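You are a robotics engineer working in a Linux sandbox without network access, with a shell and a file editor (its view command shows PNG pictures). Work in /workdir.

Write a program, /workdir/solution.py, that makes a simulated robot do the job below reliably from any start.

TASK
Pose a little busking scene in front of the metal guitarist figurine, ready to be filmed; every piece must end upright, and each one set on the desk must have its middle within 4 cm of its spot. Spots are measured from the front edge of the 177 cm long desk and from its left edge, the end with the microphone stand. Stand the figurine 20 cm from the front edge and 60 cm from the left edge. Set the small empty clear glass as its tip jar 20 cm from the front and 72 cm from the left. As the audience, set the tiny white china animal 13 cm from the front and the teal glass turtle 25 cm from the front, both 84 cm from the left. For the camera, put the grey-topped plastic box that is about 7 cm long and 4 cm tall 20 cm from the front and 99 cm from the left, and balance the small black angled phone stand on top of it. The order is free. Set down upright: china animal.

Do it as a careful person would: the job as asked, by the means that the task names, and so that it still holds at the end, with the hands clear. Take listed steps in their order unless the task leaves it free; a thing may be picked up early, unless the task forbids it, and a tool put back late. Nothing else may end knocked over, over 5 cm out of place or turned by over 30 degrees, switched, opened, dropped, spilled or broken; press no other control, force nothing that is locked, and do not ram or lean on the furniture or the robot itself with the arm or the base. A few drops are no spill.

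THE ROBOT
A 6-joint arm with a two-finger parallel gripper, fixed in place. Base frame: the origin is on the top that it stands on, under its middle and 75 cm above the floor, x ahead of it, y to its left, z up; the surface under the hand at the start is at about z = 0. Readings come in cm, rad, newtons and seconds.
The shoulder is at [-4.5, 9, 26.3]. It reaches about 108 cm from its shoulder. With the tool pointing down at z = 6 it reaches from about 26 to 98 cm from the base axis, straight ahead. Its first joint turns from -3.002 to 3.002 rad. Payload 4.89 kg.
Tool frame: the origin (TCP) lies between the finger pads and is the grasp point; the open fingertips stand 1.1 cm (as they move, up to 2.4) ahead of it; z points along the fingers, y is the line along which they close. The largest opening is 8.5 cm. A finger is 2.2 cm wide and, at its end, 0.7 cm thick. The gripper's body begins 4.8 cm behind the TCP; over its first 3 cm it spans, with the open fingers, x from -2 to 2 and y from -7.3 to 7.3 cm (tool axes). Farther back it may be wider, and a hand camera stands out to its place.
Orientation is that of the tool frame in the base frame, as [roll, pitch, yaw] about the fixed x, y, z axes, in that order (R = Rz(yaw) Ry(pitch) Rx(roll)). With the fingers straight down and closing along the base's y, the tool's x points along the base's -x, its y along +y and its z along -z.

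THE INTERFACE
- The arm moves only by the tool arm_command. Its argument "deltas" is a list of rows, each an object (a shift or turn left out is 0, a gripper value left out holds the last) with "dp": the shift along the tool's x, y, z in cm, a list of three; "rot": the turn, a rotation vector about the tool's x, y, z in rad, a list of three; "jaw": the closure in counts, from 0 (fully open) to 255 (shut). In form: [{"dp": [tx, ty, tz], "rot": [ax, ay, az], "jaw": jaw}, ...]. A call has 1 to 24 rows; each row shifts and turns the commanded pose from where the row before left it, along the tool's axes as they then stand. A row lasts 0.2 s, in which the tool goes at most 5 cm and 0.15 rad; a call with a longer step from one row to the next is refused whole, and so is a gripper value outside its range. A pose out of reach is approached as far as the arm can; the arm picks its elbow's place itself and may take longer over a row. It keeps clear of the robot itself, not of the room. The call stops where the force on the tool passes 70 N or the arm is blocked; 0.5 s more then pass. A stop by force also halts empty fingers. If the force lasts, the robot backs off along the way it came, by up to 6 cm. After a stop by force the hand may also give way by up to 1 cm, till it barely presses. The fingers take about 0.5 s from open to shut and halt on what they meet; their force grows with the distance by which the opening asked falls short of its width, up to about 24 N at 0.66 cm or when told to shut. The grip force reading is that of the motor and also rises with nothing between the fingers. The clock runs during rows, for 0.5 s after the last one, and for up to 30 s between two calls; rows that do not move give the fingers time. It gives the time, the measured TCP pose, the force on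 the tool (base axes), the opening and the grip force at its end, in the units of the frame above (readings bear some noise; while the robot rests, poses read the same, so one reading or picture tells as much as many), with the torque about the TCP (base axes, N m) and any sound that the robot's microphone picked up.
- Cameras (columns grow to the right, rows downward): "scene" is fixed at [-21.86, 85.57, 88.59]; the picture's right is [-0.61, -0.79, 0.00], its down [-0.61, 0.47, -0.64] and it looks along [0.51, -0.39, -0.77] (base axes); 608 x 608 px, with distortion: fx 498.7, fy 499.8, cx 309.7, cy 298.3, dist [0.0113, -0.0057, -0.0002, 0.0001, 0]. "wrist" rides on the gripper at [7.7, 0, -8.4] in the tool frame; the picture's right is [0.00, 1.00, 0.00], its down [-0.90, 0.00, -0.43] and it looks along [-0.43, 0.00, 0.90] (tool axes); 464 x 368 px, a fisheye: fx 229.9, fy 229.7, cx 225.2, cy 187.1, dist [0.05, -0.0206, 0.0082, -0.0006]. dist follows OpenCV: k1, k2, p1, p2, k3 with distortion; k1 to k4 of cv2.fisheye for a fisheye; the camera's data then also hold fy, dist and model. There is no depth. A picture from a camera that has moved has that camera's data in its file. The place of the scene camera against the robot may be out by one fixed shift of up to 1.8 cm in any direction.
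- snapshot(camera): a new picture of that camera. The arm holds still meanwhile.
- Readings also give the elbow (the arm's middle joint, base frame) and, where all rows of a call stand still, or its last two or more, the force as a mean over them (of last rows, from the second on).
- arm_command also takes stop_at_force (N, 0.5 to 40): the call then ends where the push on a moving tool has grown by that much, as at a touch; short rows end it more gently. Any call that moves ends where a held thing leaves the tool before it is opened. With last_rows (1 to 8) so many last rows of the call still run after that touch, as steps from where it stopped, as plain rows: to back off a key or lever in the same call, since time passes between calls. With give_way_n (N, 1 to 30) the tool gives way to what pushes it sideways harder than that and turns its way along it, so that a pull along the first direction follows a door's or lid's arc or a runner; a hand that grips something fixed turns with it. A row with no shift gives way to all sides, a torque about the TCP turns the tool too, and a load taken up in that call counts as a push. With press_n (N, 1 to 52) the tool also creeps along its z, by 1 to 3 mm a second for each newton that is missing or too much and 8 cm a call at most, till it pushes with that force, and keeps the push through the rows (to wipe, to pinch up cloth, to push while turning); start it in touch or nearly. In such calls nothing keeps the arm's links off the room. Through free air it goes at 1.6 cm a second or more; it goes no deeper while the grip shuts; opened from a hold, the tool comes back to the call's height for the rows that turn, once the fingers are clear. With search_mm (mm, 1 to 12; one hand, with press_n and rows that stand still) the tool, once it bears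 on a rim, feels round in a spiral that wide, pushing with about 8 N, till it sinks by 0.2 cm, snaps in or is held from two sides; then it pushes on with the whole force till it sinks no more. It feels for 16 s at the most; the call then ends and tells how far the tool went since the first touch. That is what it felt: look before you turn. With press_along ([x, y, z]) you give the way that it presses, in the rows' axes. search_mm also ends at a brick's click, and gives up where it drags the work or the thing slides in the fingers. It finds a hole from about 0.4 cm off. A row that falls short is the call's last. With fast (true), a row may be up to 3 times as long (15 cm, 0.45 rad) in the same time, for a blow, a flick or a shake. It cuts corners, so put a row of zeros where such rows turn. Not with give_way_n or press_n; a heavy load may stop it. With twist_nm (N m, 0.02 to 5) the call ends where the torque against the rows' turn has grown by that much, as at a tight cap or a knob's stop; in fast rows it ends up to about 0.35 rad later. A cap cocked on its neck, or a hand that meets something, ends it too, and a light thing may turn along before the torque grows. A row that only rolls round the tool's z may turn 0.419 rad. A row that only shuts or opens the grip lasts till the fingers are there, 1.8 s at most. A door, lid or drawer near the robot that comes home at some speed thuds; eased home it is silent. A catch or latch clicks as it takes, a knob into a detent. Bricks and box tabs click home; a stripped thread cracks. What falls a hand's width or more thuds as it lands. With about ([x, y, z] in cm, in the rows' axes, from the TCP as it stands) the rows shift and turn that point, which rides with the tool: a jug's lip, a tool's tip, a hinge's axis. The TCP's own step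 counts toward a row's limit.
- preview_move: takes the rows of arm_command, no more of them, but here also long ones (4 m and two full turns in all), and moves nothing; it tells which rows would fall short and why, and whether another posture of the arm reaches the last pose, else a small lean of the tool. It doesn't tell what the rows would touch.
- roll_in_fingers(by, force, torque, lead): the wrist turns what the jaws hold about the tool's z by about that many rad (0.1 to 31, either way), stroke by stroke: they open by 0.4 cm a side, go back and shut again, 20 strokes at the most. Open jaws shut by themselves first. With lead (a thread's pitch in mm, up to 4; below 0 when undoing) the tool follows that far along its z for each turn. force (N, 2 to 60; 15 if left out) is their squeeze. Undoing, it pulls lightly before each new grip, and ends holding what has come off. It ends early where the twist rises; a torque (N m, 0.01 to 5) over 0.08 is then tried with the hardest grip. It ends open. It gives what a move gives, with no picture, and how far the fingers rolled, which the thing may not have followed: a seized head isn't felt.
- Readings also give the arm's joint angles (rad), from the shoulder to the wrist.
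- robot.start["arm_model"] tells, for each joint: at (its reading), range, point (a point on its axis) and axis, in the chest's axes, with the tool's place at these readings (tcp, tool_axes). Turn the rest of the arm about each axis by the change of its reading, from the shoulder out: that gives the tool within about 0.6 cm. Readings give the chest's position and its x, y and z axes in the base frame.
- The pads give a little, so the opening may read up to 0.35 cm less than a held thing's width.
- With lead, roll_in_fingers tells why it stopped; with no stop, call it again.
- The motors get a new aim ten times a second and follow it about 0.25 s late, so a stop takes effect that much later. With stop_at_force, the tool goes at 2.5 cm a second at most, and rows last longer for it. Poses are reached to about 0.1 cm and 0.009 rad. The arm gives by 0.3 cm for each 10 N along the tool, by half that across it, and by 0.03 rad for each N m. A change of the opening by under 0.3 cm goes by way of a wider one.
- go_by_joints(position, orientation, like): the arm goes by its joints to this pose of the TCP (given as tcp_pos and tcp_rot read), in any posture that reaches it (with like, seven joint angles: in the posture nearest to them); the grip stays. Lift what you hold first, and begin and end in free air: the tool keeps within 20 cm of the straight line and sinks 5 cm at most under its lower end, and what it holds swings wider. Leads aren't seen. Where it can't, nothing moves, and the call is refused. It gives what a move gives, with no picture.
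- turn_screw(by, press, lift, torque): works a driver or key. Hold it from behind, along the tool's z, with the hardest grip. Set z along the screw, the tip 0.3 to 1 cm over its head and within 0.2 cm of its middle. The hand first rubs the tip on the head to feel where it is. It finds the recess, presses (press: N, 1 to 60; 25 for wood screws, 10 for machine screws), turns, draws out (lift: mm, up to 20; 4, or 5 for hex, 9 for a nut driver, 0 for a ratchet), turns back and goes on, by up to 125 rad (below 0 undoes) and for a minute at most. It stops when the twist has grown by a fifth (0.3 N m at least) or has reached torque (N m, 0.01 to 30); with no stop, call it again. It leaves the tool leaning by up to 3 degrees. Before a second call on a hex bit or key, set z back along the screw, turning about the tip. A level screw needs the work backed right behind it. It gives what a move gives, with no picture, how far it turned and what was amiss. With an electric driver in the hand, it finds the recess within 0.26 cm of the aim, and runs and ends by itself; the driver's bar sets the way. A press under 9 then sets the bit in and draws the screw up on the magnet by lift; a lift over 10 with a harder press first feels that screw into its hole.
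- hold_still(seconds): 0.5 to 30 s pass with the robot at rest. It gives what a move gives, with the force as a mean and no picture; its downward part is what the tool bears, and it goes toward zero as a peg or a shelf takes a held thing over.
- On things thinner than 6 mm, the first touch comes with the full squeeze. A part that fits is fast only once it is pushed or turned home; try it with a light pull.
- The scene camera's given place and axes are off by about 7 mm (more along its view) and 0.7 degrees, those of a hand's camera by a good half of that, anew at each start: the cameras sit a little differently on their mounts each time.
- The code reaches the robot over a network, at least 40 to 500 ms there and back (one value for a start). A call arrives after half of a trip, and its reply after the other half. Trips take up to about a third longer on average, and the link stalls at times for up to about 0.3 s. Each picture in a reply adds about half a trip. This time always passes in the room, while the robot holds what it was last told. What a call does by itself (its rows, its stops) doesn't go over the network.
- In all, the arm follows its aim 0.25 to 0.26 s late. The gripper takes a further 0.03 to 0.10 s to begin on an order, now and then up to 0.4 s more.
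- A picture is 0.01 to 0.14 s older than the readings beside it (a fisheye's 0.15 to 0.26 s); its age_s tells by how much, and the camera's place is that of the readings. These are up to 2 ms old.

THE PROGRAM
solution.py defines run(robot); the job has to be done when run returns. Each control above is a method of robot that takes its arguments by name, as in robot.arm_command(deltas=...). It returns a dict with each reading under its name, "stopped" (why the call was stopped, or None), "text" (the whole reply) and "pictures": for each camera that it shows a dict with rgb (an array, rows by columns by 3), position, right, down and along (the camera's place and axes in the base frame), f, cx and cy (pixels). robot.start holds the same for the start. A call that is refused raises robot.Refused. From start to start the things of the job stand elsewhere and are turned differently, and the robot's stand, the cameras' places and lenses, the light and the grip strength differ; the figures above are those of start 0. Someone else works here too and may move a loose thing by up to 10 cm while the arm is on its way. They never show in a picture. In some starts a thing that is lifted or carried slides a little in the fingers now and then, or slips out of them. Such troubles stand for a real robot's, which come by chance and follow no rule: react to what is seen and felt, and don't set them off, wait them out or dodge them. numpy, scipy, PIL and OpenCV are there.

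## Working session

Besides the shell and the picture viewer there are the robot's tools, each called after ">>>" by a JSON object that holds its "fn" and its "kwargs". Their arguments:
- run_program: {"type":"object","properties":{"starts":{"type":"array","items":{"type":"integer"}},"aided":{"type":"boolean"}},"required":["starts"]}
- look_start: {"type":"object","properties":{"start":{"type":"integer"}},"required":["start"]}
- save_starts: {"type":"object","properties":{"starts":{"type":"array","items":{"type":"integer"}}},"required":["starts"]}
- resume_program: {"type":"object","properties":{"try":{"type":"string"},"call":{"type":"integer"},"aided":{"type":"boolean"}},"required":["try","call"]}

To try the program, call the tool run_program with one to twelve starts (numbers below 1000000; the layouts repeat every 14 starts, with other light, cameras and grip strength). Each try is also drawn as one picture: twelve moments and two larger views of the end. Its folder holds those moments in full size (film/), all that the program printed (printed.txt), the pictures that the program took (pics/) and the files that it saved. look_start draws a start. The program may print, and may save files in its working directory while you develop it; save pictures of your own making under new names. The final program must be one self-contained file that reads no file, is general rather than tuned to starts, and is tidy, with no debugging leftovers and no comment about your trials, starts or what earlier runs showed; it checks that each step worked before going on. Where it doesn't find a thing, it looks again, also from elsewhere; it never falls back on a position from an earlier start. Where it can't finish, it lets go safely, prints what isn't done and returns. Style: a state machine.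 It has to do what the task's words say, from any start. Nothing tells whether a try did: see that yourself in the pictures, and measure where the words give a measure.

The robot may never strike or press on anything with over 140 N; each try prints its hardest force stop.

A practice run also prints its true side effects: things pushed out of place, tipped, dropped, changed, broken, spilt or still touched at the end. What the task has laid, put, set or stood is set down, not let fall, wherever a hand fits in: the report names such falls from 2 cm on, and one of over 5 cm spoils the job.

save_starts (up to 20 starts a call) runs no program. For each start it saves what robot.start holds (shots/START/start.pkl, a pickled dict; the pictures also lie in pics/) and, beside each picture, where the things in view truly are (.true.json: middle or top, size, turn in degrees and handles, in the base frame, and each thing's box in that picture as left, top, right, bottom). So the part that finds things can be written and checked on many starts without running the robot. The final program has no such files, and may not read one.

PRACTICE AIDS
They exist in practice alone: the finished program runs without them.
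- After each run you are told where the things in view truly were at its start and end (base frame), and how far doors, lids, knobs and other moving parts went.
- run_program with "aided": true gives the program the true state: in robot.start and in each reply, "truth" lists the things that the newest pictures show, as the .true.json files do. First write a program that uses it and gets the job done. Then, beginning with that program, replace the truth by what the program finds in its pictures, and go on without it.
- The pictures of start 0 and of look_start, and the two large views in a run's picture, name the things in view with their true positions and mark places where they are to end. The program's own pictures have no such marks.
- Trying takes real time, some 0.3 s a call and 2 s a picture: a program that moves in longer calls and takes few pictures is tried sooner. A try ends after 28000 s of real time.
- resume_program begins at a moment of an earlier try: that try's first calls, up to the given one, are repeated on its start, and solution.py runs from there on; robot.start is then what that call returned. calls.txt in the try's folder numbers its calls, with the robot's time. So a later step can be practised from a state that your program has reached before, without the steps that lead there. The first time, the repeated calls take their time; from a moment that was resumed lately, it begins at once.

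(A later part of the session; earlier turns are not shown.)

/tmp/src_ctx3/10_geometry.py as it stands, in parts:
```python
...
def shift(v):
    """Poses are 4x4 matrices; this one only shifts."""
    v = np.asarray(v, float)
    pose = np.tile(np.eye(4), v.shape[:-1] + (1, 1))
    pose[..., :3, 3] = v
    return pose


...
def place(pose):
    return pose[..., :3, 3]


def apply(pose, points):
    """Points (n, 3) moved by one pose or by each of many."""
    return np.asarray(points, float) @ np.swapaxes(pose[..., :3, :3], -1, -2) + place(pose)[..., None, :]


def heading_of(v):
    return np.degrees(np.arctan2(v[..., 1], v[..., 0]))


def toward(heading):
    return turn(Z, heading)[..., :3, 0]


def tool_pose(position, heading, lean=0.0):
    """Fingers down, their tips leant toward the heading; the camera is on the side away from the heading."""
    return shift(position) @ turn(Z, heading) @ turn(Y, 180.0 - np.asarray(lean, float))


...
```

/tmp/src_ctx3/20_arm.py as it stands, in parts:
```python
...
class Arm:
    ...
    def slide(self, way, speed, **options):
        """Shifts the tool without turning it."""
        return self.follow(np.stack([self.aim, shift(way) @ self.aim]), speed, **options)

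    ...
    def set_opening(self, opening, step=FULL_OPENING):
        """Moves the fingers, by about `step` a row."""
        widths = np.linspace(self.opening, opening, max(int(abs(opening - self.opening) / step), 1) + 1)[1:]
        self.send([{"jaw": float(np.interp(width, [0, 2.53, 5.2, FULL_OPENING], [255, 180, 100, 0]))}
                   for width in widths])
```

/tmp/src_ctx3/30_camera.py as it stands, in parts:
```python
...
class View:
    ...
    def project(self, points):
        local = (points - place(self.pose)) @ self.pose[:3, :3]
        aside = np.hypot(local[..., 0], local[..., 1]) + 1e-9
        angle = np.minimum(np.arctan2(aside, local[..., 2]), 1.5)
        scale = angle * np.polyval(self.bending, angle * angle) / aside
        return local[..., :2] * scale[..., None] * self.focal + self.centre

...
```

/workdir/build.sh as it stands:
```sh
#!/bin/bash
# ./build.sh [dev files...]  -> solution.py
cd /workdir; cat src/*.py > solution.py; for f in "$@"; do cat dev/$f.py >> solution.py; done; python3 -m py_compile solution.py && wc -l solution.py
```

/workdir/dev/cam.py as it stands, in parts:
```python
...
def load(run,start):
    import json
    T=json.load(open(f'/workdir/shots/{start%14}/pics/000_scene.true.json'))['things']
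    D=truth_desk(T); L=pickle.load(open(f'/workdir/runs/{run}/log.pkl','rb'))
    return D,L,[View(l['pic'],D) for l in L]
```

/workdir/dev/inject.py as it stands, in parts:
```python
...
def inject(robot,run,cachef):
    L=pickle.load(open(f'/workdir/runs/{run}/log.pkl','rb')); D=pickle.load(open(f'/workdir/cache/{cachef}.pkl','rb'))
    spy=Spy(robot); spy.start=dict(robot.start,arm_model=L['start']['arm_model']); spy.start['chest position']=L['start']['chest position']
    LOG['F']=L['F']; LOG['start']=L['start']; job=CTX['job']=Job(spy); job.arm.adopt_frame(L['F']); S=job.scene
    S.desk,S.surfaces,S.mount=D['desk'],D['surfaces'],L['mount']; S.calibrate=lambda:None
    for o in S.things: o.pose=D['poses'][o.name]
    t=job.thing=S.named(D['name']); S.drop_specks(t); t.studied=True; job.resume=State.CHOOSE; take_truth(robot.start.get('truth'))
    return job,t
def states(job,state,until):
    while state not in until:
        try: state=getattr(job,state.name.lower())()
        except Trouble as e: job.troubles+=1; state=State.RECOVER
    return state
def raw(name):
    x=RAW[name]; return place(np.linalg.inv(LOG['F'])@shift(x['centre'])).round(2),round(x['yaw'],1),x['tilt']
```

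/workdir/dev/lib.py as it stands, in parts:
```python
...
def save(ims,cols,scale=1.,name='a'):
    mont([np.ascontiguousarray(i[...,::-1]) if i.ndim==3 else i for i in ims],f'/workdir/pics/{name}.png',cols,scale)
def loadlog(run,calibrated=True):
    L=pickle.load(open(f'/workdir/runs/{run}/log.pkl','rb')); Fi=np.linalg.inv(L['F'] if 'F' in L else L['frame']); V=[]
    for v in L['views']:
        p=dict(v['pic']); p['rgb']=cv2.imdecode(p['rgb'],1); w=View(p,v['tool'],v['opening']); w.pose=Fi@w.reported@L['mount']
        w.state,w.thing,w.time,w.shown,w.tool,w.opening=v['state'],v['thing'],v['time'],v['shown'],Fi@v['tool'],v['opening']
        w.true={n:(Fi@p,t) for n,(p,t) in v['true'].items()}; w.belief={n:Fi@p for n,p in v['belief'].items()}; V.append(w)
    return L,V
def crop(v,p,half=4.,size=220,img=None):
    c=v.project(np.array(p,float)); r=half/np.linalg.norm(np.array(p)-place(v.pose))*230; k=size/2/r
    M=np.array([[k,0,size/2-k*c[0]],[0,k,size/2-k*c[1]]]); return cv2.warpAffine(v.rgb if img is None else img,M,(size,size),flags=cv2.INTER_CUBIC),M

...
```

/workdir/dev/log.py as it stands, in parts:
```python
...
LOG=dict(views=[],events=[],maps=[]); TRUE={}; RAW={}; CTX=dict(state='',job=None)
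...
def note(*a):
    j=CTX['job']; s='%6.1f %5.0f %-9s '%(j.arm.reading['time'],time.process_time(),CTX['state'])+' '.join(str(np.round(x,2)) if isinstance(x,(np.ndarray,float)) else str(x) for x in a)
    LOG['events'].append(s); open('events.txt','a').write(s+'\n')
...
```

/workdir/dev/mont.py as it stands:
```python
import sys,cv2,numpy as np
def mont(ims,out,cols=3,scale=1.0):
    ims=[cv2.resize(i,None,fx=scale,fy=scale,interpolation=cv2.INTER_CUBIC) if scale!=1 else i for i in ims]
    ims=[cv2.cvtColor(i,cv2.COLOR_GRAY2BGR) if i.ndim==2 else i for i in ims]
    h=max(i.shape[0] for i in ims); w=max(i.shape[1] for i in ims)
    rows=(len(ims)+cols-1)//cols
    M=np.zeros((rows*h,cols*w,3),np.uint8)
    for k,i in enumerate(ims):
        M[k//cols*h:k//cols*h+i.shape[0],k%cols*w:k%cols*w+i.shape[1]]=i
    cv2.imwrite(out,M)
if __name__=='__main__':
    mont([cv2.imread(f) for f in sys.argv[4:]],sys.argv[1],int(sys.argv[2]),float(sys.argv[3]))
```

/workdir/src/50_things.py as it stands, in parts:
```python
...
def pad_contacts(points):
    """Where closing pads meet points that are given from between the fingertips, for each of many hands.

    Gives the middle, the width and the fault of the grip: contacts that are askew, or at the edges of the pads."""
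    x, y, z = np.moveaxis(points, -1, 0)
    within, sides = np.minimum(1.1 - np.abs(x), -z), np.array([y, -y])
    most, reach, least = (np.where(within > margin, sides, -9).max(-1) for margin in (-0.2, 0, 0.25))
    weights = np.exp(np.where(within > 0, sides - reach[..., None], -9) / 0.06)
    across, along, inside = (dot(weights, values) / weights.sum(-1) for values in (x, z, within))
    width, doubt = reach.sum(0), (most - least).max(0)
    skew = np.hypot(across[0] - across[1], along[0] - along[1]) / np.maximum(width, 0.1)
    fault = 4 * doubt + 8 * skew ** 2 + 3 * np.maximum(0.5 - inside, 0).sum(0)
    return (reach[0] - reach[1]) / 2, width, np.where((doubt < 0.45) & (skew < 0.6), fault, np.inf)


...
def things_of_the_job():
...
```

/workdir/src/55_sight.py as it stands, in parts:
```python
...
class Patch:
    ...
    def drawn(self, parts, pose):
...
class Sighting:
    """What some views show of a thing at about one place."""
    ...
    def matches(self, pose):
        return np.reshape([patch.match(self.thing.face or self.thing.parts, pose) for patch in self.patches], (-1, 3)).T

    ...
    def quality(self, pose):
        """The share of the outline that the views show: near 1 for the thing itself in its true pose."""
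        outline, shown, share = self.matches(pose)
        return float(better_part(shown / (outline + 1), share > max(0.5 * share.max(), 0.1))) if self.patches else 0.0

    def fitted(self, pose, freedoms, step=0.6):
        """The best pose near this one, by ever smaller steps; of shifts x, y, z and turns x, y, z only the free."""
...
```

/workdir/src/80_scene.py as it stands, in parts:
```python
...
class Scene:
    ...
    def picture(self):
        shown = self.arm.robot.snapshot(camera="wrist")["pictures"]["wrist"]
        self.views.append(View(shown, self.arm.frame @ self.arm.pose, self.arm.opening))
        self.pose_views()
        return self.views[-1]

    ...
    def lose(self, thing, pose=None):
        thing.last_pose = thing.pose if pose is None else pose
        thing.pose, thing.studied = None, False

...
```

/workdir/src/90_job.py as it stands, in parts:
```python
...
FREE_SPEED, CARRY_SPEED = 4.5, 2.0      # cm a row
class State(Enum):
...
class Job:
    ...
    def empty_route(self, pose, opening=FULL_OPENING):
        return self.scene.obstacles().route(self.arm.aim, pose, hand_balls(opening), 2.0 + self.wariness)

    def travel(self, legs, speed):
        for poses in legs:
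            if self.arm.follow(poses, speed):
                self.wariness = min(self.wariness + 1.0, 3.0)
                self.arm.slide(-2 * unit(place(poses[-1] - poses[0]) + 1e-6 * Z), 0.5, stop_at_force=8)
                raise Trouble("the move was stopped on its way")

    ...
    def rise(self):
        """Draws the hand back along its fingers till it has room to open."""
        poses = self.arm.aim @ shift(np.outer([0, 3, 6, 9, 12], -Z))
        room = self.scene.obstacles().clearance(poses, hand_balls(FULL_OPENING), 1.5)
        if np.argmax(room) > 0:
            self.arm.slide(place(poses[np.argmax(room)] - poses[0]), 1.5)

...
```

```bash
cd /workdir && grep -v "jack plug\| jaw " runs/016_start17/events.txt | sed 's/array//g; s/  */ /g; s/china //' | cut -c1-175
```

```text
 380.9 1 EXP 150 40 -0.5 0.5 w 1.7 fault 5.91 x [-0.66 0.38 0.64] (([60.7, 19.3, 8.9]), -164.0, 0) (([60. , 73. , 26.7]), -90.0, 3)
 401.5 2 approach check True 0.77/0.08
 401.5 2 approach -> GRASP animal err [ 0.12 -0.01 0.08] yaw 0.0 tilt 3
 406.6 2 grasp -> LIFT animal open 1.36 F [-0.1, 0.5, 0.8] at [-0.02 -0.08 0.03] tilt 7
 406.6 2 grasp gripped (([60.7, 19.3, 8.9]), -164.0, 0) (([59.9, 72.9, 26.7]), -106.0, 7)
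 409.1 2 lift -> CARRY animal open 1.36 F [-0.1, 1.1, -0.4] at [ 1.11 -0.79 1.68] tilt 7
 409.1 3 lift lifted (([60.7, 19.3, 8.9]), -164.0, 0) (([61. , 72.2, 28.3]), -106.0, 7)
 409.1 3 set_down stopped stopped in row 15: the force on the tool changed by as much as was ask [60.84 72.17 28.49] [0.0, 0.6, 1.2] 1.36
 413.1 3 set_down -> RELEASE animal open 1.36 F [0.0, 0.6, 1.2] at [-0.08 0.06 0.04] tilt 7
 417.1 3 release check True 0.61/0.24
 417.1 3 release -> CHOOSE animal err [ 0.12 -0.03 0.08] yaw 16.0 tilt 3
 417.1 3 release after (([60.7, 19.3, 8.9]), -164.0, 0) (([59.7, 72.9, 26.7]), -106.0, 3)
 417.1 3 release EXP 155 50 -0.25 1.0 w 1.6 fault inf x [-0.58 0.27 0.77] (([60.7, 19.3, 8.9]), -164.0, 0) (([59.7, 72.9, 26.7]), -106.0, 3)
 424.5 3 approach check True 0.74/0.04
 424.5 3 approach -> GRASP animal err [ 0.07 -0.06 0.08] yaw 0.0 tilt 3
 424.5 3 grasp OTHER-MOVED acrylic riser [55.8 72.2 26.9] [55.2 72.2 26.9]
 429.1 3 grasp -> LIFT animal open 1.64 F [-0.2, 0.0, 0.3] at [-0.11 0.08 0.02] tilt 4
 429.1 3 grasp gripped (([60.7, 19.3, 8.9]), -164.0, 0) (([59.6, 72.9, 26.7]), -106.0, 4)
 431.7 3 lift -> CARRY animal open 1.64 F [0.3, 0.1, -0.5] at [ 1.72 -0.8 1.63] tilt 4
 431.7 3 lift lifted (([60.7, 19.3, 8.9]), -164.0, 0) (([61.5, 72. , 28.3]), -106.0, 4)
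 431.7 3 set_down stopped stopped in row 16: the force on the tool changed by as much as was ask [60.38 72.38 28.02] [0.2, 0.3, -0.1] 1.64
 435.8 3 set_down -> RELEASE animal open 1.64 F [0.2, 0.3, -0.1] at [ 0.03 -0.06 -0. ] tilt 4
 440.1 3 release check True 0.79/0.17
 440.1 3 release -> CHOOSE animal err [ 0.11 -0.01 0.08] yaw 0.0 tilt 3
 440.1 3 release after (([60.7, 19.3, 8.9]), -164.0, 0) (([59.7, 72.7, 26.7]), -106.0, 3)
 440.1 3 release EXP 155 50 -0.5 0.75 w 1.6 fault inf x [-0.58 0.27 0.77] (([60.7, 19.3, 8.9]), -164.0, 0) (([59.7, 72.7, 26.7]), -106.0, 3)
 445.9 3 approach check True 0.82/0.14
 445.9 3 approach -> GRASP animal err [0.15 0.01 0.08] yaw 0.0 tilt 3
 450.4 3 grasp -> LIFT animal open 1.52 F [-0.1, 0.1, -0.2] at [ 0.16 0. -0.14] tilt 3
 450.4 3 grasp gripped (([60.7, 19.3, 8.9]), -164.0, 0) (([59.8, 72.8, 26.7]), -106.0, 3)
 453.1 3 lift -> CARRY animal open 1.52 F [-0.3, -0.4, 0.1] at [ 1.82 -0.75 1.42] tilt 3
 453.1 3 lift lifted (([60.7, 19.3, 8.9]), -164.0, 0) (([61.4, 72.1, 28.2]), -106.0, 3)
 453.1 3 set_down stopped stopped in row 18: the force on the tool changed by as much as was ask [60.86 72.21 27.86] [0.4, 0.0, -0.1] 1.52
 457.5 3 set_down -> RELEASE animal open 1.52 F [0.4, 0.0, -0.1] at [ 0.19 0.12 -0.13] tilt 3
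 461.8 3 release check True 0.81/0.15
 461.8 3 release -> CHOOSE animal err [ 0.07 -0.11 0.08] yaw 0.0 tilt 3
 461.8 3 release after (([60.7, 19.3, 8.9]), -164.0, 0) (([59.7, 72.9, 26.7]), -106.0, 3)
 461.8 3 release EXP 155 55 -0.25 0.5 w 1.6 fault inf x [-0.52 0.24 0.82] (([60.7, 19.3, 8.9]), -164.0, 0) (([59.7, 72.9, 26.7]), -106.0, 3)
 468.4 3 approach check True 0.79/0.04
 468.4 3 approach -> GRASP animal err [ 0.07 -0.06 0.08] yaw 0.0 tilt 3
 472.5 3 grasp -> LIFT animal open 1.48 F [-0.2, -0.8, -0.1] at [-0.05 -0.08 0.12] tilt 4
 472.5 3 grasp gripped (([60.7, 19.3, 8.9]), -164.0, 0) (([59.6, 72.8, 26.7]), -107.0, 4)
 475.2 3 lift -> CARRY animal open 1.48 F [1.5, -0.4, 0.0] at [ 2.08 -0.96 1.6 ] tilt 4
 475.2 3 lift lifted (([60.7, 19.3, 8.9]), -164.0, 0) (([61.7, 71.9, 28.1]), -107.0, 4)
 475.2 3 set_down stopped stopped in row 19: the force on the tool changed by as much as was ask [60.64 72.14 28.31] [-0.4, 0.7, 0.6] 1.48
 479.8 3 set_down -> RELEASE animal open 1.48 F [-0.4, 0.7, 0.6] at [-0.14 -0.1 0.11] tilt 4
 483.9 4 release check True 0.77/0.19
 483.9 4 release -> CHOOSE animal err [ 0.12 -0.11 0.08] yaw 1.0 tilt 3
 483.9 4 release after (([60.7, 19.3, 8.9]), -164.0, 0) (([59.5, 72.8, 26.7]), -107.0, 3)
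 483.9 4 release EXP 149 35 0 0.5 w 1.5 fault 4.05 x [-0.7 0.42 0.57] (([60.7, 19.3, 8.9]), -164.0, 0) (([59.5, 72.8, 26.7]), -107.0, 3)
 492.0 4 approach check True 0.84/0.05
 492.0 4 approach -> GRASP animal err [ 0.07 -0.02 0.08] yaw 0.0 tilt 3
 496.1 4 grasp -> LIFT animal open 1.38 F [-0.1, 0.6, 0.8] at [-0.08 0.08 0.14] tilt 4
 496.1 4 grasp gripped (([60.7, 19.3, 8.9]), -164.0, 0) (([59.5, 72.8, 26.7]), -108.0, 4)
 498.4 4 lift -> CARRY animal open 1.38 F [-0.7, -0.7, 0.0] at [ 0.89 -0.5 1.63] tilt 4
 498.4 4 lift lifted (([60.7, 19.3, 8.9]), -164.0, 0) (([60.5, 72.2, 28.2]), -108.0, 4)
 498.4 4 set_down stopped stopped in row 12: the force on the tool changed by as much as was ask [59.89 72.28 29.03] [-0.1, 0.0, 0.9] 1.38
 501.7 4 set_down -> RELEASE animal open 1.38 F [-0.1, 0.0, 0.9] at [-0.05 0.01 0.15] tilt 4
 506.4 4 release check True 0.83/0.16
 506.4 4 release -> CHOOSE animal err [ 0.15 -0.07 0.08] yaw 1.0 tilt 3
 506.4 4 release after (([60.7, 19.3, 8.9]), -164.0, 0) (([59.5, 72.7, 26.7]), -108.0, 3)
 506.4 4 release EXP 155 50 0 0.75 w 1.6 fault inf x [-0.58 0.27 0.77] (([60.7, 19.3, 8.9]), -164.0, 0) (([59.5, 72.7, 26.7]), -108.0, 3)
 514.1 4 approach check True 0.85/0.11
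 514.1 4 approach -> GRASP animal err [0.11 0.01 0.08] yaw 0.0 tilt 3
 518.5 4 grasp -> LIFT animal open 1.59 F [0.0, 1.0, -0.3] at [ 0.08 0.09 -0.02] tilt 4
 518.5 4 grasp gripped (([60.7, 19.3, 8.9]), -164.0, 0) (([59.5, 72.8, 26.7]), -108.0, 4)
 521.1 4 lift -> CARRY animal open 1.59 F [0.0, -1.2, 0.3] at [ 1.73 -0.66 1.64] tilt 4
 521.1 4 lift lifted (([60.7, 19.3, 8.9]), -164.0, 0) (([61.2, 72.1, 28.3]), -108.0, 4)
 521.1 4 set_down stopped stopped in row 17: the force on the tool changed by as much as was ask [60.23 72.27 28.34] [-0.3, 0.4, 1.0] 1.59
 525.4 4 set_down -> RELEASE animal open 1.59 F [-0.3, 0.4, 1.0] at [ 0.05 0.03 -0.04] tilt 4
 529.8 4 release check True 0.74/0.08
 529.8 4 release -> CHOOSE animal err [ 0.06 -0.06 0.08] yaw 0.0 tilt 3
 529.8 4 release after (([60.7, 19.3, 8.9]), -164.0, 0) (([59.4, 72.7, 26.7]), -108.0, 3)
```

```bash
cd /workdir && sed -i 's/8 \* skew \*\* 2/5 * skew ** 2/; s/(skew < 0.6)/(skew < 0.9)/' src/50_things.py && cat > dev/e2.py <<'EOF'
def run(robot):
    job,t=inject(robot,'015_start17','015_start17_animal_0'); arm,S=job.arm,job.scene
    try:
      for d in (None,270,90,180,0,45):
        if d is not None:
            P=np.linalg.inv(LOG['F'])@TRUE[t.name][0]; h=heading_of(P[:3,0])+d; c=apply(P,[(-.6,-.1,2.1)])[0]
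            a=tool_pose(c-2.5*toward(h)+(2.4+.2)*Z,heading_of(P[:3,0])+d+90); job.rise(); arm.set_opening(0.); S.things.remove(t)
            job.travel(job.empty_route(shift(8*Z)@a,0.),FREE_SPEED); S.things.append(t); arm.slide(-8.3*Z,1.5); arm.slide(3.4*toward(h),.6); arm.slide(12*Z,2); S.lose(t); t.tries=0; S.picture()
            note('EXP pushed',d,raw('small china animal'))
        states(job,State.CHOOSE,(State.REVIEW,State.FINISH,State.SURVEY)); S.picture()
        note('EXP after',raw('small china animal'),t.tries)
        if TRUE[t.name][1]>20: break
    finally: LOG['frame']=arm.frame; LOG['mount']=S.mount; pickle.dump(LOG,open('log.pkl','wb'))
EOF
./build.sh log inject e2
```

```text
1606 solution.py
```

>>> {"fn": "resume_program", "kwargs": {"try": "015_start17", "call": 188, "aided": true}}

```text
start 17: the program ran to its end; ended at 1670 s after 567 calls; force stops 0; side effects: white mouse tipped; picture: runs/017_start17/film.png
truly, at the start (base frame, cm): guitarist figurine middle [9.7, 65.8, 8.9], turned -172.0 degrees; desk front strip top [0.5, 50.0, 0.0], turned -90.0 degrees; small glass middle [9.6, 46.4, 1.8], turned -78.0 degrees; small china animal middle [59.0, 77.0, 26.7], turned -90.0 degrees; project box middle [18.5, 36.8, 2.1], turned -1.0 degrees; phone stand middle [19.8, 48.3, 3.3], turned -141.0 degrees; teal glass turtle middle [61.5, 53.8, 26.8], turned -78.0 degrees
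truly, at the end (base frame, cm): guitarist figurine middle [5.3, 76.3, 8.9], turned -164.0 degrees; desk front strip top [0.5, 50.0, 0.0], turned -90.0 degrees; small glass middle [5.9, 64.2, 1.8], turned -68.0 degrees; small china animal middle [-2.8, 52.9, 0.5], turned -136.0 degrees; project box middle [5.8, 37.4, 2.1], turned 20.0 degrees; phone stand middle [5.7, 37.3, 7.4], turned -160.0 degrees; teal glass turtle middle [11.3, 51.8, 2.6], turned -50.0 degrees; stubby screwdriver middle [20.0, 29.0, 1.7], turned 20.0 degrees; left control key middle [31.5, 51.5, 2.5], slid to -0.0 (shut 0.0, open 0.4); system key middle [31.8, 49.1, 2.5], slid to -0.0 (shut 0.0, open 0.4); jack plug middle [21.1, 69.2, 0.5], turned -91.0 degrees; left alt key middle [32.0, 46.8, 2.5], slid to -0.0 (shut 0.0, open 0.4); red wire middle [31.3, 56.2, 1.2]; left shift key middle [33.5, 50.8, 2.6], slid to -0.0 (shut 0.0, open 0.4); z key middle [33.8, 47.7, 2.5], slid to -0.0 (shut 0.0, open 0.4); x key middle [34.1, 45.8, 2.5], slid to -0.0 (shut 0.0, open 0.4)
truly, parts that move: monitor power button slides from 0 (shut) to 2 (open) mm: -0 at the start, -0 to -0 on the way, -0 at the end; left control key slides from 0 (shut) to 4 (open) mm: -0 at the start, -0 to -0 on the way, -0 at the end; left shift key slides from 0 (shut) to 4 (open) mm: -0 at the start, -0 to -0 on the way, -0 at the end; caps lock key slides from 0 (shut) to 4 (open) mm: -0 at the start, -0 to -0 on the way, -0 at the end; system key slides from 0 (shut) to 4 (open) mm: -0 at the start, -0 to -0 on the way, -0 at the end; left alt key slides from 0 (shut) to 4 (open) mm: -0 at the start, -0 to -0 on the way, -0 at the end; z key slides from 0 (shut) to 4 (open) mm: -0 at the start, -0 to -0 on the way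, -0 at the end; x key slides from 0 (shut) to 4 (open) mm: -0 at the start, -0 to -0 on the way, -0 at the end
something near the china animal is no longer where it was
something near the china animal is no longer where it was
something near the china animal is no longer where it was
something near the china animal is no longer where it was
something near the china animal is no longer where it was
something near the china animal is no longer where it was
something near the china animal is no longer where it was
something near the china animal is no longer where it was
```

```bash
cd /workdir && cat > ev.sh <<'EOF'
#!/bin/bash
# ./ev.sh run from to [pattern]
awk -v a=${2:-0} -v b=${3:-99999} '$1>=a && $1<=b' /workdir/runs/$1/events.txt | grep -v "jack plug\|-> GRASP\|-> CARRY\|-> RELEASE\|recover ->\|recover   ->\|-> CHOOSE.*tilt [0-3]$\|-> APPROACH\| jaw \|set_down  stopped" | grep -E "${4:-.}" | sed 's/array//g; s/guitarist //; s/china //; s/phone //; s/  */ /g; s/stopped in row/row/; s/the force on the tool changed by as much as was ask[ed]*/touch/; s/\[ /[/g; s/ \]/]/g; s/ F \[[^]]*\]//; s/inobj \[[^]]*\] //' | cut -c1-150
EOF
./ev.sh 017_start17 | head -90
```

```text
 407.8 13 reach check True 0.81/0.04
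 407.8 13 reach plan pick [61.12 72.03 28.38] z [-0.61 0.35 -0.71] x [-0.61 0.35 0.71] put [85.31 12.93 2.93] z [-0.7 -0.12 -0.71]
 411.6 14 approach check True 0.82/0.08
 417.0 14 grasp -> LIFT animal open 1.4 at [-0.09 -0.04 -0.07] tilt 11
 431.2 14 carry check True glass 0.80/0.05, turtl 0.76/0.04
 431.2 14 carry -> SET_DOWN animal open 1.4 at [1.73 0.36 1.68] tilt 11
 439.7 14 release check True glass 0.80/0.04, turtl 0.82/0.07, 0.71/0.16
 439.7 14 choose EXP after (([84.1, 12.8, 1.3]), -64.0, 3) 1
 447.5 14 choose TRUE-MOVED animal [84.1 12.8 -0.1] [85. 10.8 -0.2] tilt 90
 452.9 14 choose EXP pushed 270 (([85. , 10.8, 0.8]), -68.0, 90)
 470.4 18 search find animal 4 0.85 (84.5,12.1,0.9) LYING | 0.00 (98.4,23.4,0.0)
 470.4 18 search -> CHOOSE animal err [-0.54 1.27 1.15] yaw -0.64 tilt 90
 500.6 20 study find animal 6 0.84 (84.5,12.1,0.9) LYING
 500.6 23 study -> CHOOSE animal err [-0.48 1.31 1.14] yaw -0.59 tilt 90
 527.8 43 reach check False 0.72/0.45, glass 0.64/0.04, turtl 0.76/0.11, 0.31/0.04
 527.8 43 reach -> CHOOSE animal
 549.0 45 search find animal 4 0.86 (84.5,12.1,0.9) LYING
 549.0 45 search -> CHOOSE animal err [-0.49 1.3 1.15] yaw -0.67 tilt 90
 577.9 48 study find animal 6 0.84 (84.5,12.1,1.0) LYING
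 577.9 52 study -> CHOOSE animal err [-0.47 1.31 1.18] yaw -0.76 tilt 90
 607.4 72 reach check False 0.72/0.46, glass 0.66/0.08, turtl 0.77/0.27, 0.30/0.08
 607.4 72 reach -> CHOOSE animal
 628.7 74 search find animal 4 0.86 (84.5,12.1,0.9) LYING
 628.7 74 search -> CHOOSE animal err [-0.49 1.3 1.14] yaw -0.54 tilt 90
 656.4 77 study find animal 6 0.85 (84.5,12.1,1.0) LYING
 656.4 82 study -> CHOOSE animal err [-0.45 1.31 1.19] yaw -1.38 tilt 90
 685.2 100 reach check True 0.73/0.14, glass 0.68/0.08, turtl 0.77/0.27, 0.41/0.00
 685.2 100 reach plan pick [85.19 8.51 2.39] z [-0.27 0.77 -0.57] x [-0.19 0.54 0.82] put [84.25 14.52 3.59] z [-0.31 -0.48 -0.82]
 689.2 100 approach check True 0.88/0.62, guita 0.50/0.19, glass 0.70/0.05, turtl 0.79/0.19, 0.55/0.00
 691.9 100 grasp TRUE-MOVED animal [85. 10.8 -0.2] [84.6 11. -0.1] tilt 91
 693.3 100 grasp -> LIFT animal open 1.4 at [-0.08 -0.01 0.06] tilt 91
 706.1 101 carry check True glass 0.70/0.11, turtl 0.81/0.42
 706.1 101 carry -> SET_DOWN animal open 1.4 at [0.49 0.96 1.74] tilt 14
 713.6 101 release check True glass 0.68/0.17, turtl 0.82/0.15, 0.72/0.60
 713.6 101 choose EXP after (([83.4, 13.1, 1.3]), -123.0, 3) 3
 722.5 101 choose TRUE-MOVED animal [83.4 13.1 -0.1] [85.1 14.4 -1.1] tilt 105
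 727.9 101 choose EXP pushed 90 (([85.1, 14.4, 0.5]), -142.0, 105)
 747.8 104 search find animal 4 0.84 (84.2,13.4,1.1) LYING
 747.8 104 search -> CHOOSE animal err [-0.95 -1.01 2.19] yaw -0.76 tilt 105
 775.4 107 study find animal 6 0.82 (84.2,13.4,1.0) LYING
 775.4 111 study -> CHOOSE animal err [-0.9 -1.02 2.15] yaw -0.42 tilt 105
 811.5 137 reach check True 0.81/0.37, glass 0.74/0.15, turtl 0.81/0.08, 0.68/0.05
 811.5 137 reach plan pick [86.37 16.34 2.72] z [-0.37 -0.44 -0.82] x [0.53 0.62 -0.57] put [83.83 10.17 2.88] z [-0.11 0.96 -0.27]
 815.6 137 approach check True turtl 0.74/0.11, 0.50/0.04
 818.2 137 grasp TRUE-MOVED animal [85.1 14.4 -1.1] [85.1 14. -1.4] tilt 116
 821.6 137 grasp TRUE-MOVED animal [85. 13.9 -1.5] [84.8 13.8 -1.1] tilt 105
 826.3 137 grasp TROUBLE the fingers did not close on the animal as they should
 844.7 139 search find animal 4 0.82 (83.9,12.9,1.1) LYING
 844.7 139 search -> CHOOSE animal err [-0.95 -0.94 2.16] yaw -1.75 tilt 105
 871.8 142 study find animal 6 0.82 (83.9,12.9,1.1) LYING
 871.8 146 study -> CHOOSE animal err [-0.93 -0.93 2.18] yaw -2.01 tilt 105
 871.8 167 reach preview short d; no clear posture reaches the last pose from here; it does with the tool turned by [0.07, 0.035, 0.244] rad about the
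 871.8 168 reach preview short d; no clear posture reaches the last pose from here; it does with the tool turned by [0.07, 0.035, 0.244] rad about the
 871.8 168 reach preview short d; no clear posture reaches the last pose from here; it does with the tool turned by [0.07, 0.035, 0.244] rad about the
 906.0 168 reach check True 0.82/0.41, glass 0.78/0.12, turtl 0.78/0.15, 0.66/0.00
 906.0 168 reach plan pick [86.02 15.78 2.67] z [-0.43 -0.48 -0.77] x [0.51 0.57 -0.64] put [83.72 10.18 2.75] z [-0.07 0.94 -0.32]
 910.1 168 approach check True turtl 0.78/0.17, 0.44/0.08
 913.9 168 grasp TRUE-MOVED animal [84.9 13.6 -1.1] [84.6 13.3 -1.2] tilt 109
 921.0 168 grasp TROUBLE the fingers did not close on the animal as they should
 940.1 170 search find animal 4 0.82 (83.5,12.2,1.0) LYING
 940.1 170 search -> CHOOSE animal err [-1.02 -0.97 2.15] yaw -2.41 tilt 105
 967.0 175 study find animal 6 0.81 (83.5,12.2,1.1) LYING | 0.04 (82.2,16.7,0.0)
 967.0 179 study -> CHOOSE animal err [-0.97 -0.96 2.23] yaw -3.04 tilt 105
 967.0 205 reach preview short ; no clear posture reaches the last pose from here; it does with the tool turned by [0.052, 0.087, 0.244] rad about the
 967.0 206 reach preview short ; no clear posture reaches the last pose from here; it does with the tool turned by [0.052, 0.087, 0.244] rad about the
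 967.0 206 reach preview short ; no clear posture reaches the last pose from here; it does with the tool turned by [0.052, 0.087, 0.244] rad about the
1005.1 207 reach check True 0.87/0.40, glass 0.79/0.04, turtl 0.77/0.04, 0.67/0.04
1005.1 207 reach plan pick [85.67 15.17 2.67] z [-0.4 -0.51 -0.77] x [0.47 0.6 -0.64] put [84.04 10.16 2.69] z [-0.16 0.94 -0.3]
1009.3 207 approach check True turtl 0.73/0.21, 0.36/0.08
1013.1 207 grasp TRUE-MOVED animal [84.7 12.9 -1.2] [84.4 12.5 -1.2] tilt 110
1020.1 207 grasp TROUBLE the fingers did not close on the animal as they should
1039.1 210 search find animal 4 0.84 (83.3,11.5,1.1) LYING
1039.1 210 search -> CHOOSE animal err [-1. -0.94 2.16] yaw -1.91 tilt 105
1068.0 215 study find animal 6 0.82 (83.3,11.4,1.0) LYING | 0.05 (82.4,16.5,0.0)
1068.0 219 study -> CHOOSE animal err [-0.98 -0.95 2.13] yaw -1.68 tilt 105
1068.0 241 reach preview short d; no clear posture reaches the last pose from here; it does with the tool turned by [0.07, 0.052, 0.244] rad about the
1068.0 241 reach preview short d; no clear posture reaches the last pose from here; it does with the tool turned by [0.07, 0.052, 0.244] rad about the
1068.0 241 reach preview short d; no clear posture reaches the last pose from here; it does with the tool turned by [0.07, 0.052, 0.244] rad about the
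1104.9 242 reach check True glass 0.62/0.08, turtl 0.82/0.12, 0.66/0.00
1104.9 242 reach plan pick [85.6 14.34 2.72] z [-0.39 -0.43 -0.82] x [0.55 0.61 -0.57] put [83.65 10.18 2.89] z [-0.05 0.96 -0.28]
1109.0 242 approach check True 0.47/0.04
1112.9 242 grasp TRUE-MOVED animal [84.4 12.3 -1.1] [84.3 12. -1.5] tilt 119
1112.9 242 grasp stopped row 1: the held thing left the tool; the commanded pose is [85.66 14.39 2.87] [-0.1, 0.2, 0.8] 0.59
1114.0 242 grasp TRUE-MOVED animal [84.3 12. -1.5] [84.1 11.2 -1.1] tilt 105
1119.1 242 grasp TROUBLE the fingers did not close on the animal as they should
1137.9 244 search find animal 4 0.84 (83.3,10.1,1.1) LYING
1137.9 244 search -> CHOOSE animal err [-0.81 -1.07 2.2] yaw -0.94 tilt 105
1166.8 247 study find animal 6 0.82 (83.3,10.1,1.1) LYING
1166.8 250 study -> CHOOSE animal err [-0.81 -1.09 2.17] yaw -0.79 tilt 105
1195.7 268 reach check True turtl 0.74/0.11, 0.54/0.07
```

```bash
cd /workdir && awk '$1>811 && $1<830 || $1>906 && $1<925' runs/017_start17/events.txt | grep "jaw\|plan" | cut -c1-190; ./ev.sh 017_start17 1195 9999 "EXP|TROUBLE|plan|LIFT|check" | head -30; cat > dev/r8.py <<'EOF'
from lib import *
L,V=loadlog('017_start17'); t=things_of_the_job()[-1]; tone=L['desk'] if 'desk' in L else pickle.load(open('/workdir/cache/015_start17_animal_0.pkl','rb'))['desk']; ims=[]
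def draw(v,P,half=2.6):
    im,M=crop(v,apply(P,[t.heart])[0],half,220)
    for p in t.parts: cv2.polylines(im,[cv2.convexHull(np.rint((v.project(apply(P,p))@M[:,:2].T+M[:,2])*16).astype(np.int32))],True,(0,255,0),1,cv2.LINE_AA,4)
    return im
for tm in (527.8,811.5):
    i=int(np.argmin([abs(v.time-tm) for v in V])); P=V[i].belief[t.name]; print(P[2],apply(P,t.corners)[:,2].min(),[apply(P,p).mean(0)[2].round(2) for p in t.parts])
    ims+=[draw(v,P) for v in V[i-6:i:2]]+[draw(V[i],P),crop(V[i],apply(P,[t.heart])[0],2.6,220)[0]]
    t.pose=P; p=Sighting(t,[V[i]],t.centre,tone,[]).patches[0]; ims.append(cv2.resize(np.dstack([p.alike*255,p.alike*255*p.seen,p.drawn(t.parts,P)*200]).astype(np.uint8),(220,220)))
save(ims,6)
EOF
cd dev; python3 r8.py
```

```text
 811.5   137 reach     plan pick [86.37 16.34  2.72] z [-0.37 -0.44 -0.82] x [ 0.53  0.62 -0.57] inobj [-1.56 -2.37  2.88] put [83.83 10.17  2.88] z [-0.11  0.96 -0.27]
 818.2   137 grasp     jaw 226.84 0.97 2.7 [1.0, -0.7, 2.1]
 819.7   137 grasp     jaw 237.21 0.58 5.6 [1.1, 0.5, 4.7]
 820.7   137 grasp     jaw 243.14 0.58 5.3 [0.7, 0.3, 3.7]
 821.6   137 grasp     jaw 186.82 2.29 0.1 [-0.3, 1.2, -0.2]
 826.3   137 search    jaw 0.0 8.51 0.0 [0.0, 0.3, 0.0]
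 912.5   168 grasp     jaw 223.87 1.07 0.9 [0.8, 0.2, 1.9]
 913.9   168 grasp     jaw 234.25 0.67 0.1 [-0.2, -0.2, -0.6]
 915.5   168 grasp     jaw 243.14 0.4 0.2 [0.2, 0.3, -0.7]
 916.9   168 grasp     jaw 183.85 2.35 0.1 [-0.2, 0.2, -0.3]
 921.0   168 search    jaw 0.0 8.51 0.0 [0.5, 0.1, -0.7]
1195.7 268 reach check True turtl 0.74/0.11, 0.54/0.07
1195.7 268 reach plan pick [85.02 13.3 2.5] z [-0.39 -0.66 -0.64] x [0.33 0.55 -0.77] put [84.07 10.38 2.97] z [-0.16 0.84 -0.51]
1199.6 268 approach check False 0.19/0.05
1280.6 293 reach check True turtl 0.77/0.12, 0.66/0.08
1280.6 293 reach plan pick [85.03 12.81 2.5] z [-0.46 -0.61 -0.64] x [0.39 0.51 -0.77] put [83.86 10.59 2.7] z [-0.05 0.83 -0.55]
1284.5 294 approach check False 0.25/0.04
1377.3 332 reach check True turtl 0.76/0.15, 0.65/0.24
1377.3 332 reach plan pick [85.08 13.11 2.5] z [-0.48 -0.6 -0.64] x [0.4 0.5 -0.77] put [83.79 10.39 3.01] z [-0.09 0.85 -0.52]
1381.5 332 approach check False 0.20/0.12
1473.2 367 reach check True turtl 0.74/0.15, 0.64/0.07
1473.2 367 reach plan pick [85.2 13.24 2.5] z [-0.47 -0.6 -0.64] x [0.4 0.51 -0.77] put [83.34 10.47 3.01] z [0.05 0.85 -0.52]
1477.3 367 approach check False 0.19/0.08
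1568.5 402 reach check True turtl 0.73/0.08, 0.67/0.07
1568.5 402 reach plan pick [85.22 13.21 2.5] z [-0.49 -0.59 -0.64] x [0.41 0.5 -0.77] put [83.82 10.42 3.04] z [-0.11 0.84 -0.54]
1572.4 402 approach check False 0.24/0.05
1662.7 440 reach check True turtl 0.75/0.11, 0.64/0.05
1662.7 440 reach plan pick [85.1 13.24 2.5] z [-0.46 -0.61 -0.64] x [0.38 0.51 -0.77] put [84.23 10.43 2.98] z [-0.23 0.82 -0.52]
1666.8 441 approach check False 0.22/0.08
1669.5 441 choose EXP after (([84.1, 11.2, 0.5]), -136.0, 105) 10
[0.14 0.99 0.06 0.94] 0.0021483935721554603 [np.float64(0.85), np.float64(0.99), np.float64(0.39), np.float64(0.6), np.float64(1.13), np.float64(0.66), np.float64(1.23), np.float64(0.5)]
[-0.33 -0.89 -0.32  1.05] -0.010438621365050693 [np.float64(0.7), np.float64(0.84), np.float64(1.66), np.float64(1.11), np.float64(0.51), np.float64(0.89), np.float64(0.27), np.float64(0.95)]
```

View /workdir/pics/a.png

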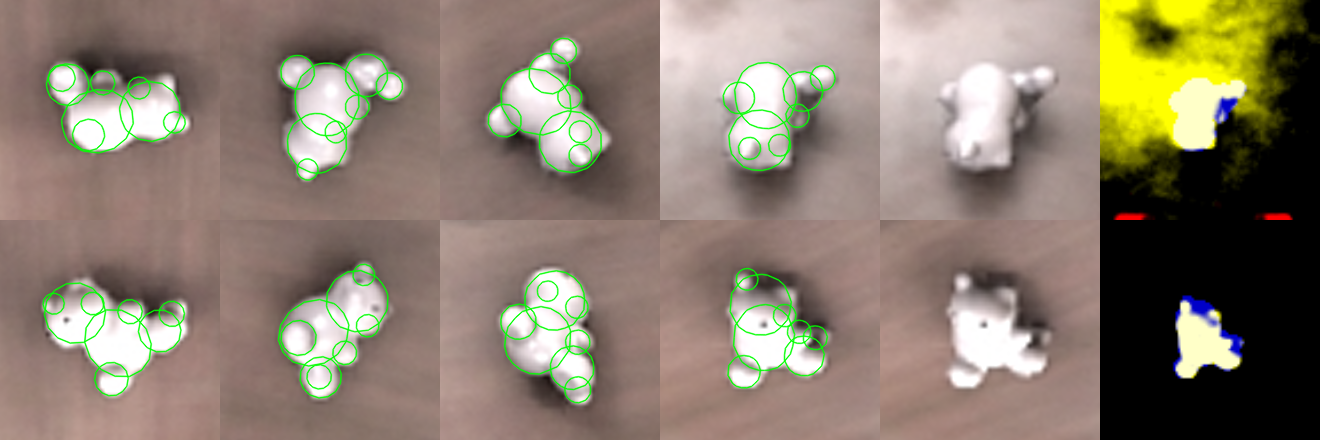

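```bash
cd /workdir/dev && cat > r9.py <<'EOF'
from lib import *
rng=np.random.default_rng(0); R=[]
for r in ('015_start14','015_start17','017_start17'):
    L,V=loadlog(r); tone=pickle.load(open(f'/workdir/cache/015{r[3:]}_animal_0.pkl','rb'))['desk']; T=things_of_the_job()
    for v in V:
        if v.state not in('reach','approach','release','carry'): continue
        for t in T: t.pose=v.belief.get(t.name)
        K=[t for t in T if t.pose is not None]
        for t in K:
            if v.state=='carry' and t.name==v.thing: continue
            P=t.pose
            if v.time==624.2 or abs(v.time-624.2)<.1 and r=='015_start14' and t.name==v.thing: tag='M'
            else: tag=''
            for d in (0,1.2,3,6):
                t.pose=shift(d*toward(rng.uniform(0,360)))@P; s=Sighting(t,[v],t.centre,tone,[o for o in K if o is not t])
                if np.linalg.norm(t.centre-place(v.pose))>32 or s.matches(t.pose)[2,0]<.5: continue
                p=s.fitted(t.pose,(0,1),.3); pa=s.patches[0]; m=pa.drawn(t.face or t.parts,t.pose)*pa.seen
                R.append((t.name,d if not tag else 9,t.name==v.thing,s.quality(p),np.linalg.norm(place(p-t.pose)),(m*pa.alike).sum()/m.sum(),v.state,r,v.time))
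            t.pose=P
    del V
pickle.dump(R,open('/tmp/R.pkl','wb'))
for n in sorted({x[0] for x in R}):
    for d in (0,1.2,3,6):
        A=np.array([x[3:6] for x in R if x[0]==n and x[1]==d]); print('%-20s'%n,d,len(A),'q',np.percentile(A[:,0],[0,10,50,90]),'drift',np.percentile(A[:,1],[10,50,90,100]),'in',np.percentile(A[:,2],[0,10,50,90,100]))
print([x for x in R if x[1]==9][:1])
for x in R:
    if x[1]==0 and (x[3]<.45 or x[4]>.55): print(x[0],x[2],np.round(x[3:6],2),*x[6:])
EOF
python3 r9.py
```

```text
box                  0 9 q [0.76 0.82 0.87 0.89] drift [0.07 0.11 0.21 0.29] in [0.91 0.93 0.96 0.98 0.99]
box                  1.2 10 q [0.78 0.8  0.88 0.9 ] drift [1.16 1.24 1.33 1.42] in [0.51 0.67 0.74 0.79 0.81]
box                  3 19 q [0.   0.01 0.2  0.86] drift [0.33 0.73 2.96 3.1 ] in [0.09 0.16 0.31 0.49 0.6 ]
box                  6 17 q [-0.01 -0.    0.01  0.17] drift [0.47 1.56 3.24 3.5 ] in [0.   0.   0.09 0.2  0.3 ]
china animal         0 37 q [0.19 0.24 0.59 0.79] drift [0.   0.07 0.19 0.67] in [0.37 0.4  0.74 0.91 0.92]
china animal         1.2 34 q [-0.05  0.15  0.6   0.78] drift [0.49 1.16 1.24 1.61] in [0.1  0.17 0.35 0.58 0.98]
china animal         3 29 q [-0.17 -0.01  0.1   0.63] drift [0.45 1.93 3.38 5.02] in [0.   0.   0.1  0.51 0.86]
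china animal         6 36 q [-0.05 -0.    0.    0.2 ] drift [0.26 1.27 5.28 8.  ] in [0.   0.   0.01 0.6  0.97]
glass                0 26 q [0.62 0.65 0.78 0.82] drift [0.04 0.08 0.17 0.38] in [0.8  0.86 0.94 0.97 0.98]
glass                1.2 25 q [0.62 0.65 0.77 0.82] drift [0.98 1.18 1.26 1.42] in [0.65 0.66 0.72 0.82 0.92]
glass                3 28 q [0.07 0.12 0.68 0.82] drift [1.76 2.92 3.04 3.17] in [0.25 0.3  0.36 0.63 0.79]
glass                6 33 q [-0.02 -0.    0.01  0.36] drift [0.47 1.2  4.27 6.  ] in [0.   0.   0.03 0.5  0.64]
guitarist figurine   0 7 q [0.5  0.59 0.68 0.73] drift [0.07 0.17 0.23 0.3 ] in [0.78 0.8  0.86 0.9  0.91]
guitarist figurine   1.2 7 q [0.48 0.56 0.68 0.73] drift [1.07 1.18 1.46 1.5 ] in [0.54 0.57 0.63 0.71 0.72]
guitarist figurine   3 8 q [0.03 0.03 0.07 0.12] drift [0.39 0.66 0.97 1.05] in [0.32 0.32 0.4  0.54 0.57]
guitarist figurine   6 8 q [-0.02  0.    0.04  0.13] drift [0.31 0.64 1.44 1.89] in [0.11 0.13 0.28 0.47 0.48]
phone stand          0 27 q [0.68 0.72 0.75 0.85] drift [0.   0.15 0.45 0.62] in [0.71 0.84 0.89 0.92 0.94]
phone stand          1.2 28 q [0.29 0.6  0.75 0.82] drift [0.79 1.2  1.4  1.54] in [0.32 0.51 0.68 0.73 0.98]
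phone stand          3 24 q [-0.03  0.06  0.19  0.78] drift [0.43 1.46 2.99 3.3 ] in [0.2  0.23 0.32 0.53 0.66]
phone stand          6 25 q [-0.04 -0.01  0.01  0.12] drift [0.35 1.24 3.62 4.66] in [0.   0.   0.02 0.3  0.67]
turtle               0 31 q [0.7  0.73 0.77 0.82] drift [0.04 0.11 0.27 0.42] in [0.86 0.87 0.95 0.97 0.99]
turtle               1.2 31 q [0.69 0.72 0.77 0.83] drift [1.06 1.25 1.34 1.37] in [0.67 0.7  0.78 0.85 0.99]
turtle               3 28 q [0.04 0.07 0.13 0.77] drift [0.33 0.92 3.13 3.29] in [0.45 0.5  0.62 0.88 0.95]
turtle               6 25 q [-0.02 -0.02  0.05  0.17] drift [0.49 0.95 1.94 3.21] in [0.11 0.19 0.34 0.53 0.87]
[('china animal', 9, True, 0.2488184594115879, np.float64(1.4999999999999858), np.float32(0.03809367), 'approach', '015_start14', 624.2)]
china animal True [0.41 0.67 0.6 ] approach 015_start17 428.0
china animal True [0.31 0.04 0.9 ] reach 017_start17 527.8
china animal True [0.3  0.08 0.92] reach 017_start17 607.4
china animal True [0.41 0.   0.92] reach 017_start17 685.2
phone stand False [0.88 0.62 0.87] approach 017_start17 689.2
china animal True [0.72 0.6  0.59] release 017_start17 713.6
china animal True [0.44 0.08 0.46] approach 017_start17 910.1
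china animal True [0.36 0.08 0.4 ] approach 017_start17 1009.3
china animal True [0.19 0.05 0.37] approach 017_start17 1199.6
china animal True [0.25 0.04 0.45] approach 017_start17 1284.5
china animal True [0.2  0.12 0.39] approach 017_start17 1381.5
china animal True [0.19 0.08 0.37] approach 017_start17 1477.3
china animal True [0.24 0.05 0.41] approach 017_start17 1572.4
china animal True [0.22 0.08 0.4 ] approach 017_start17 1666.8
```

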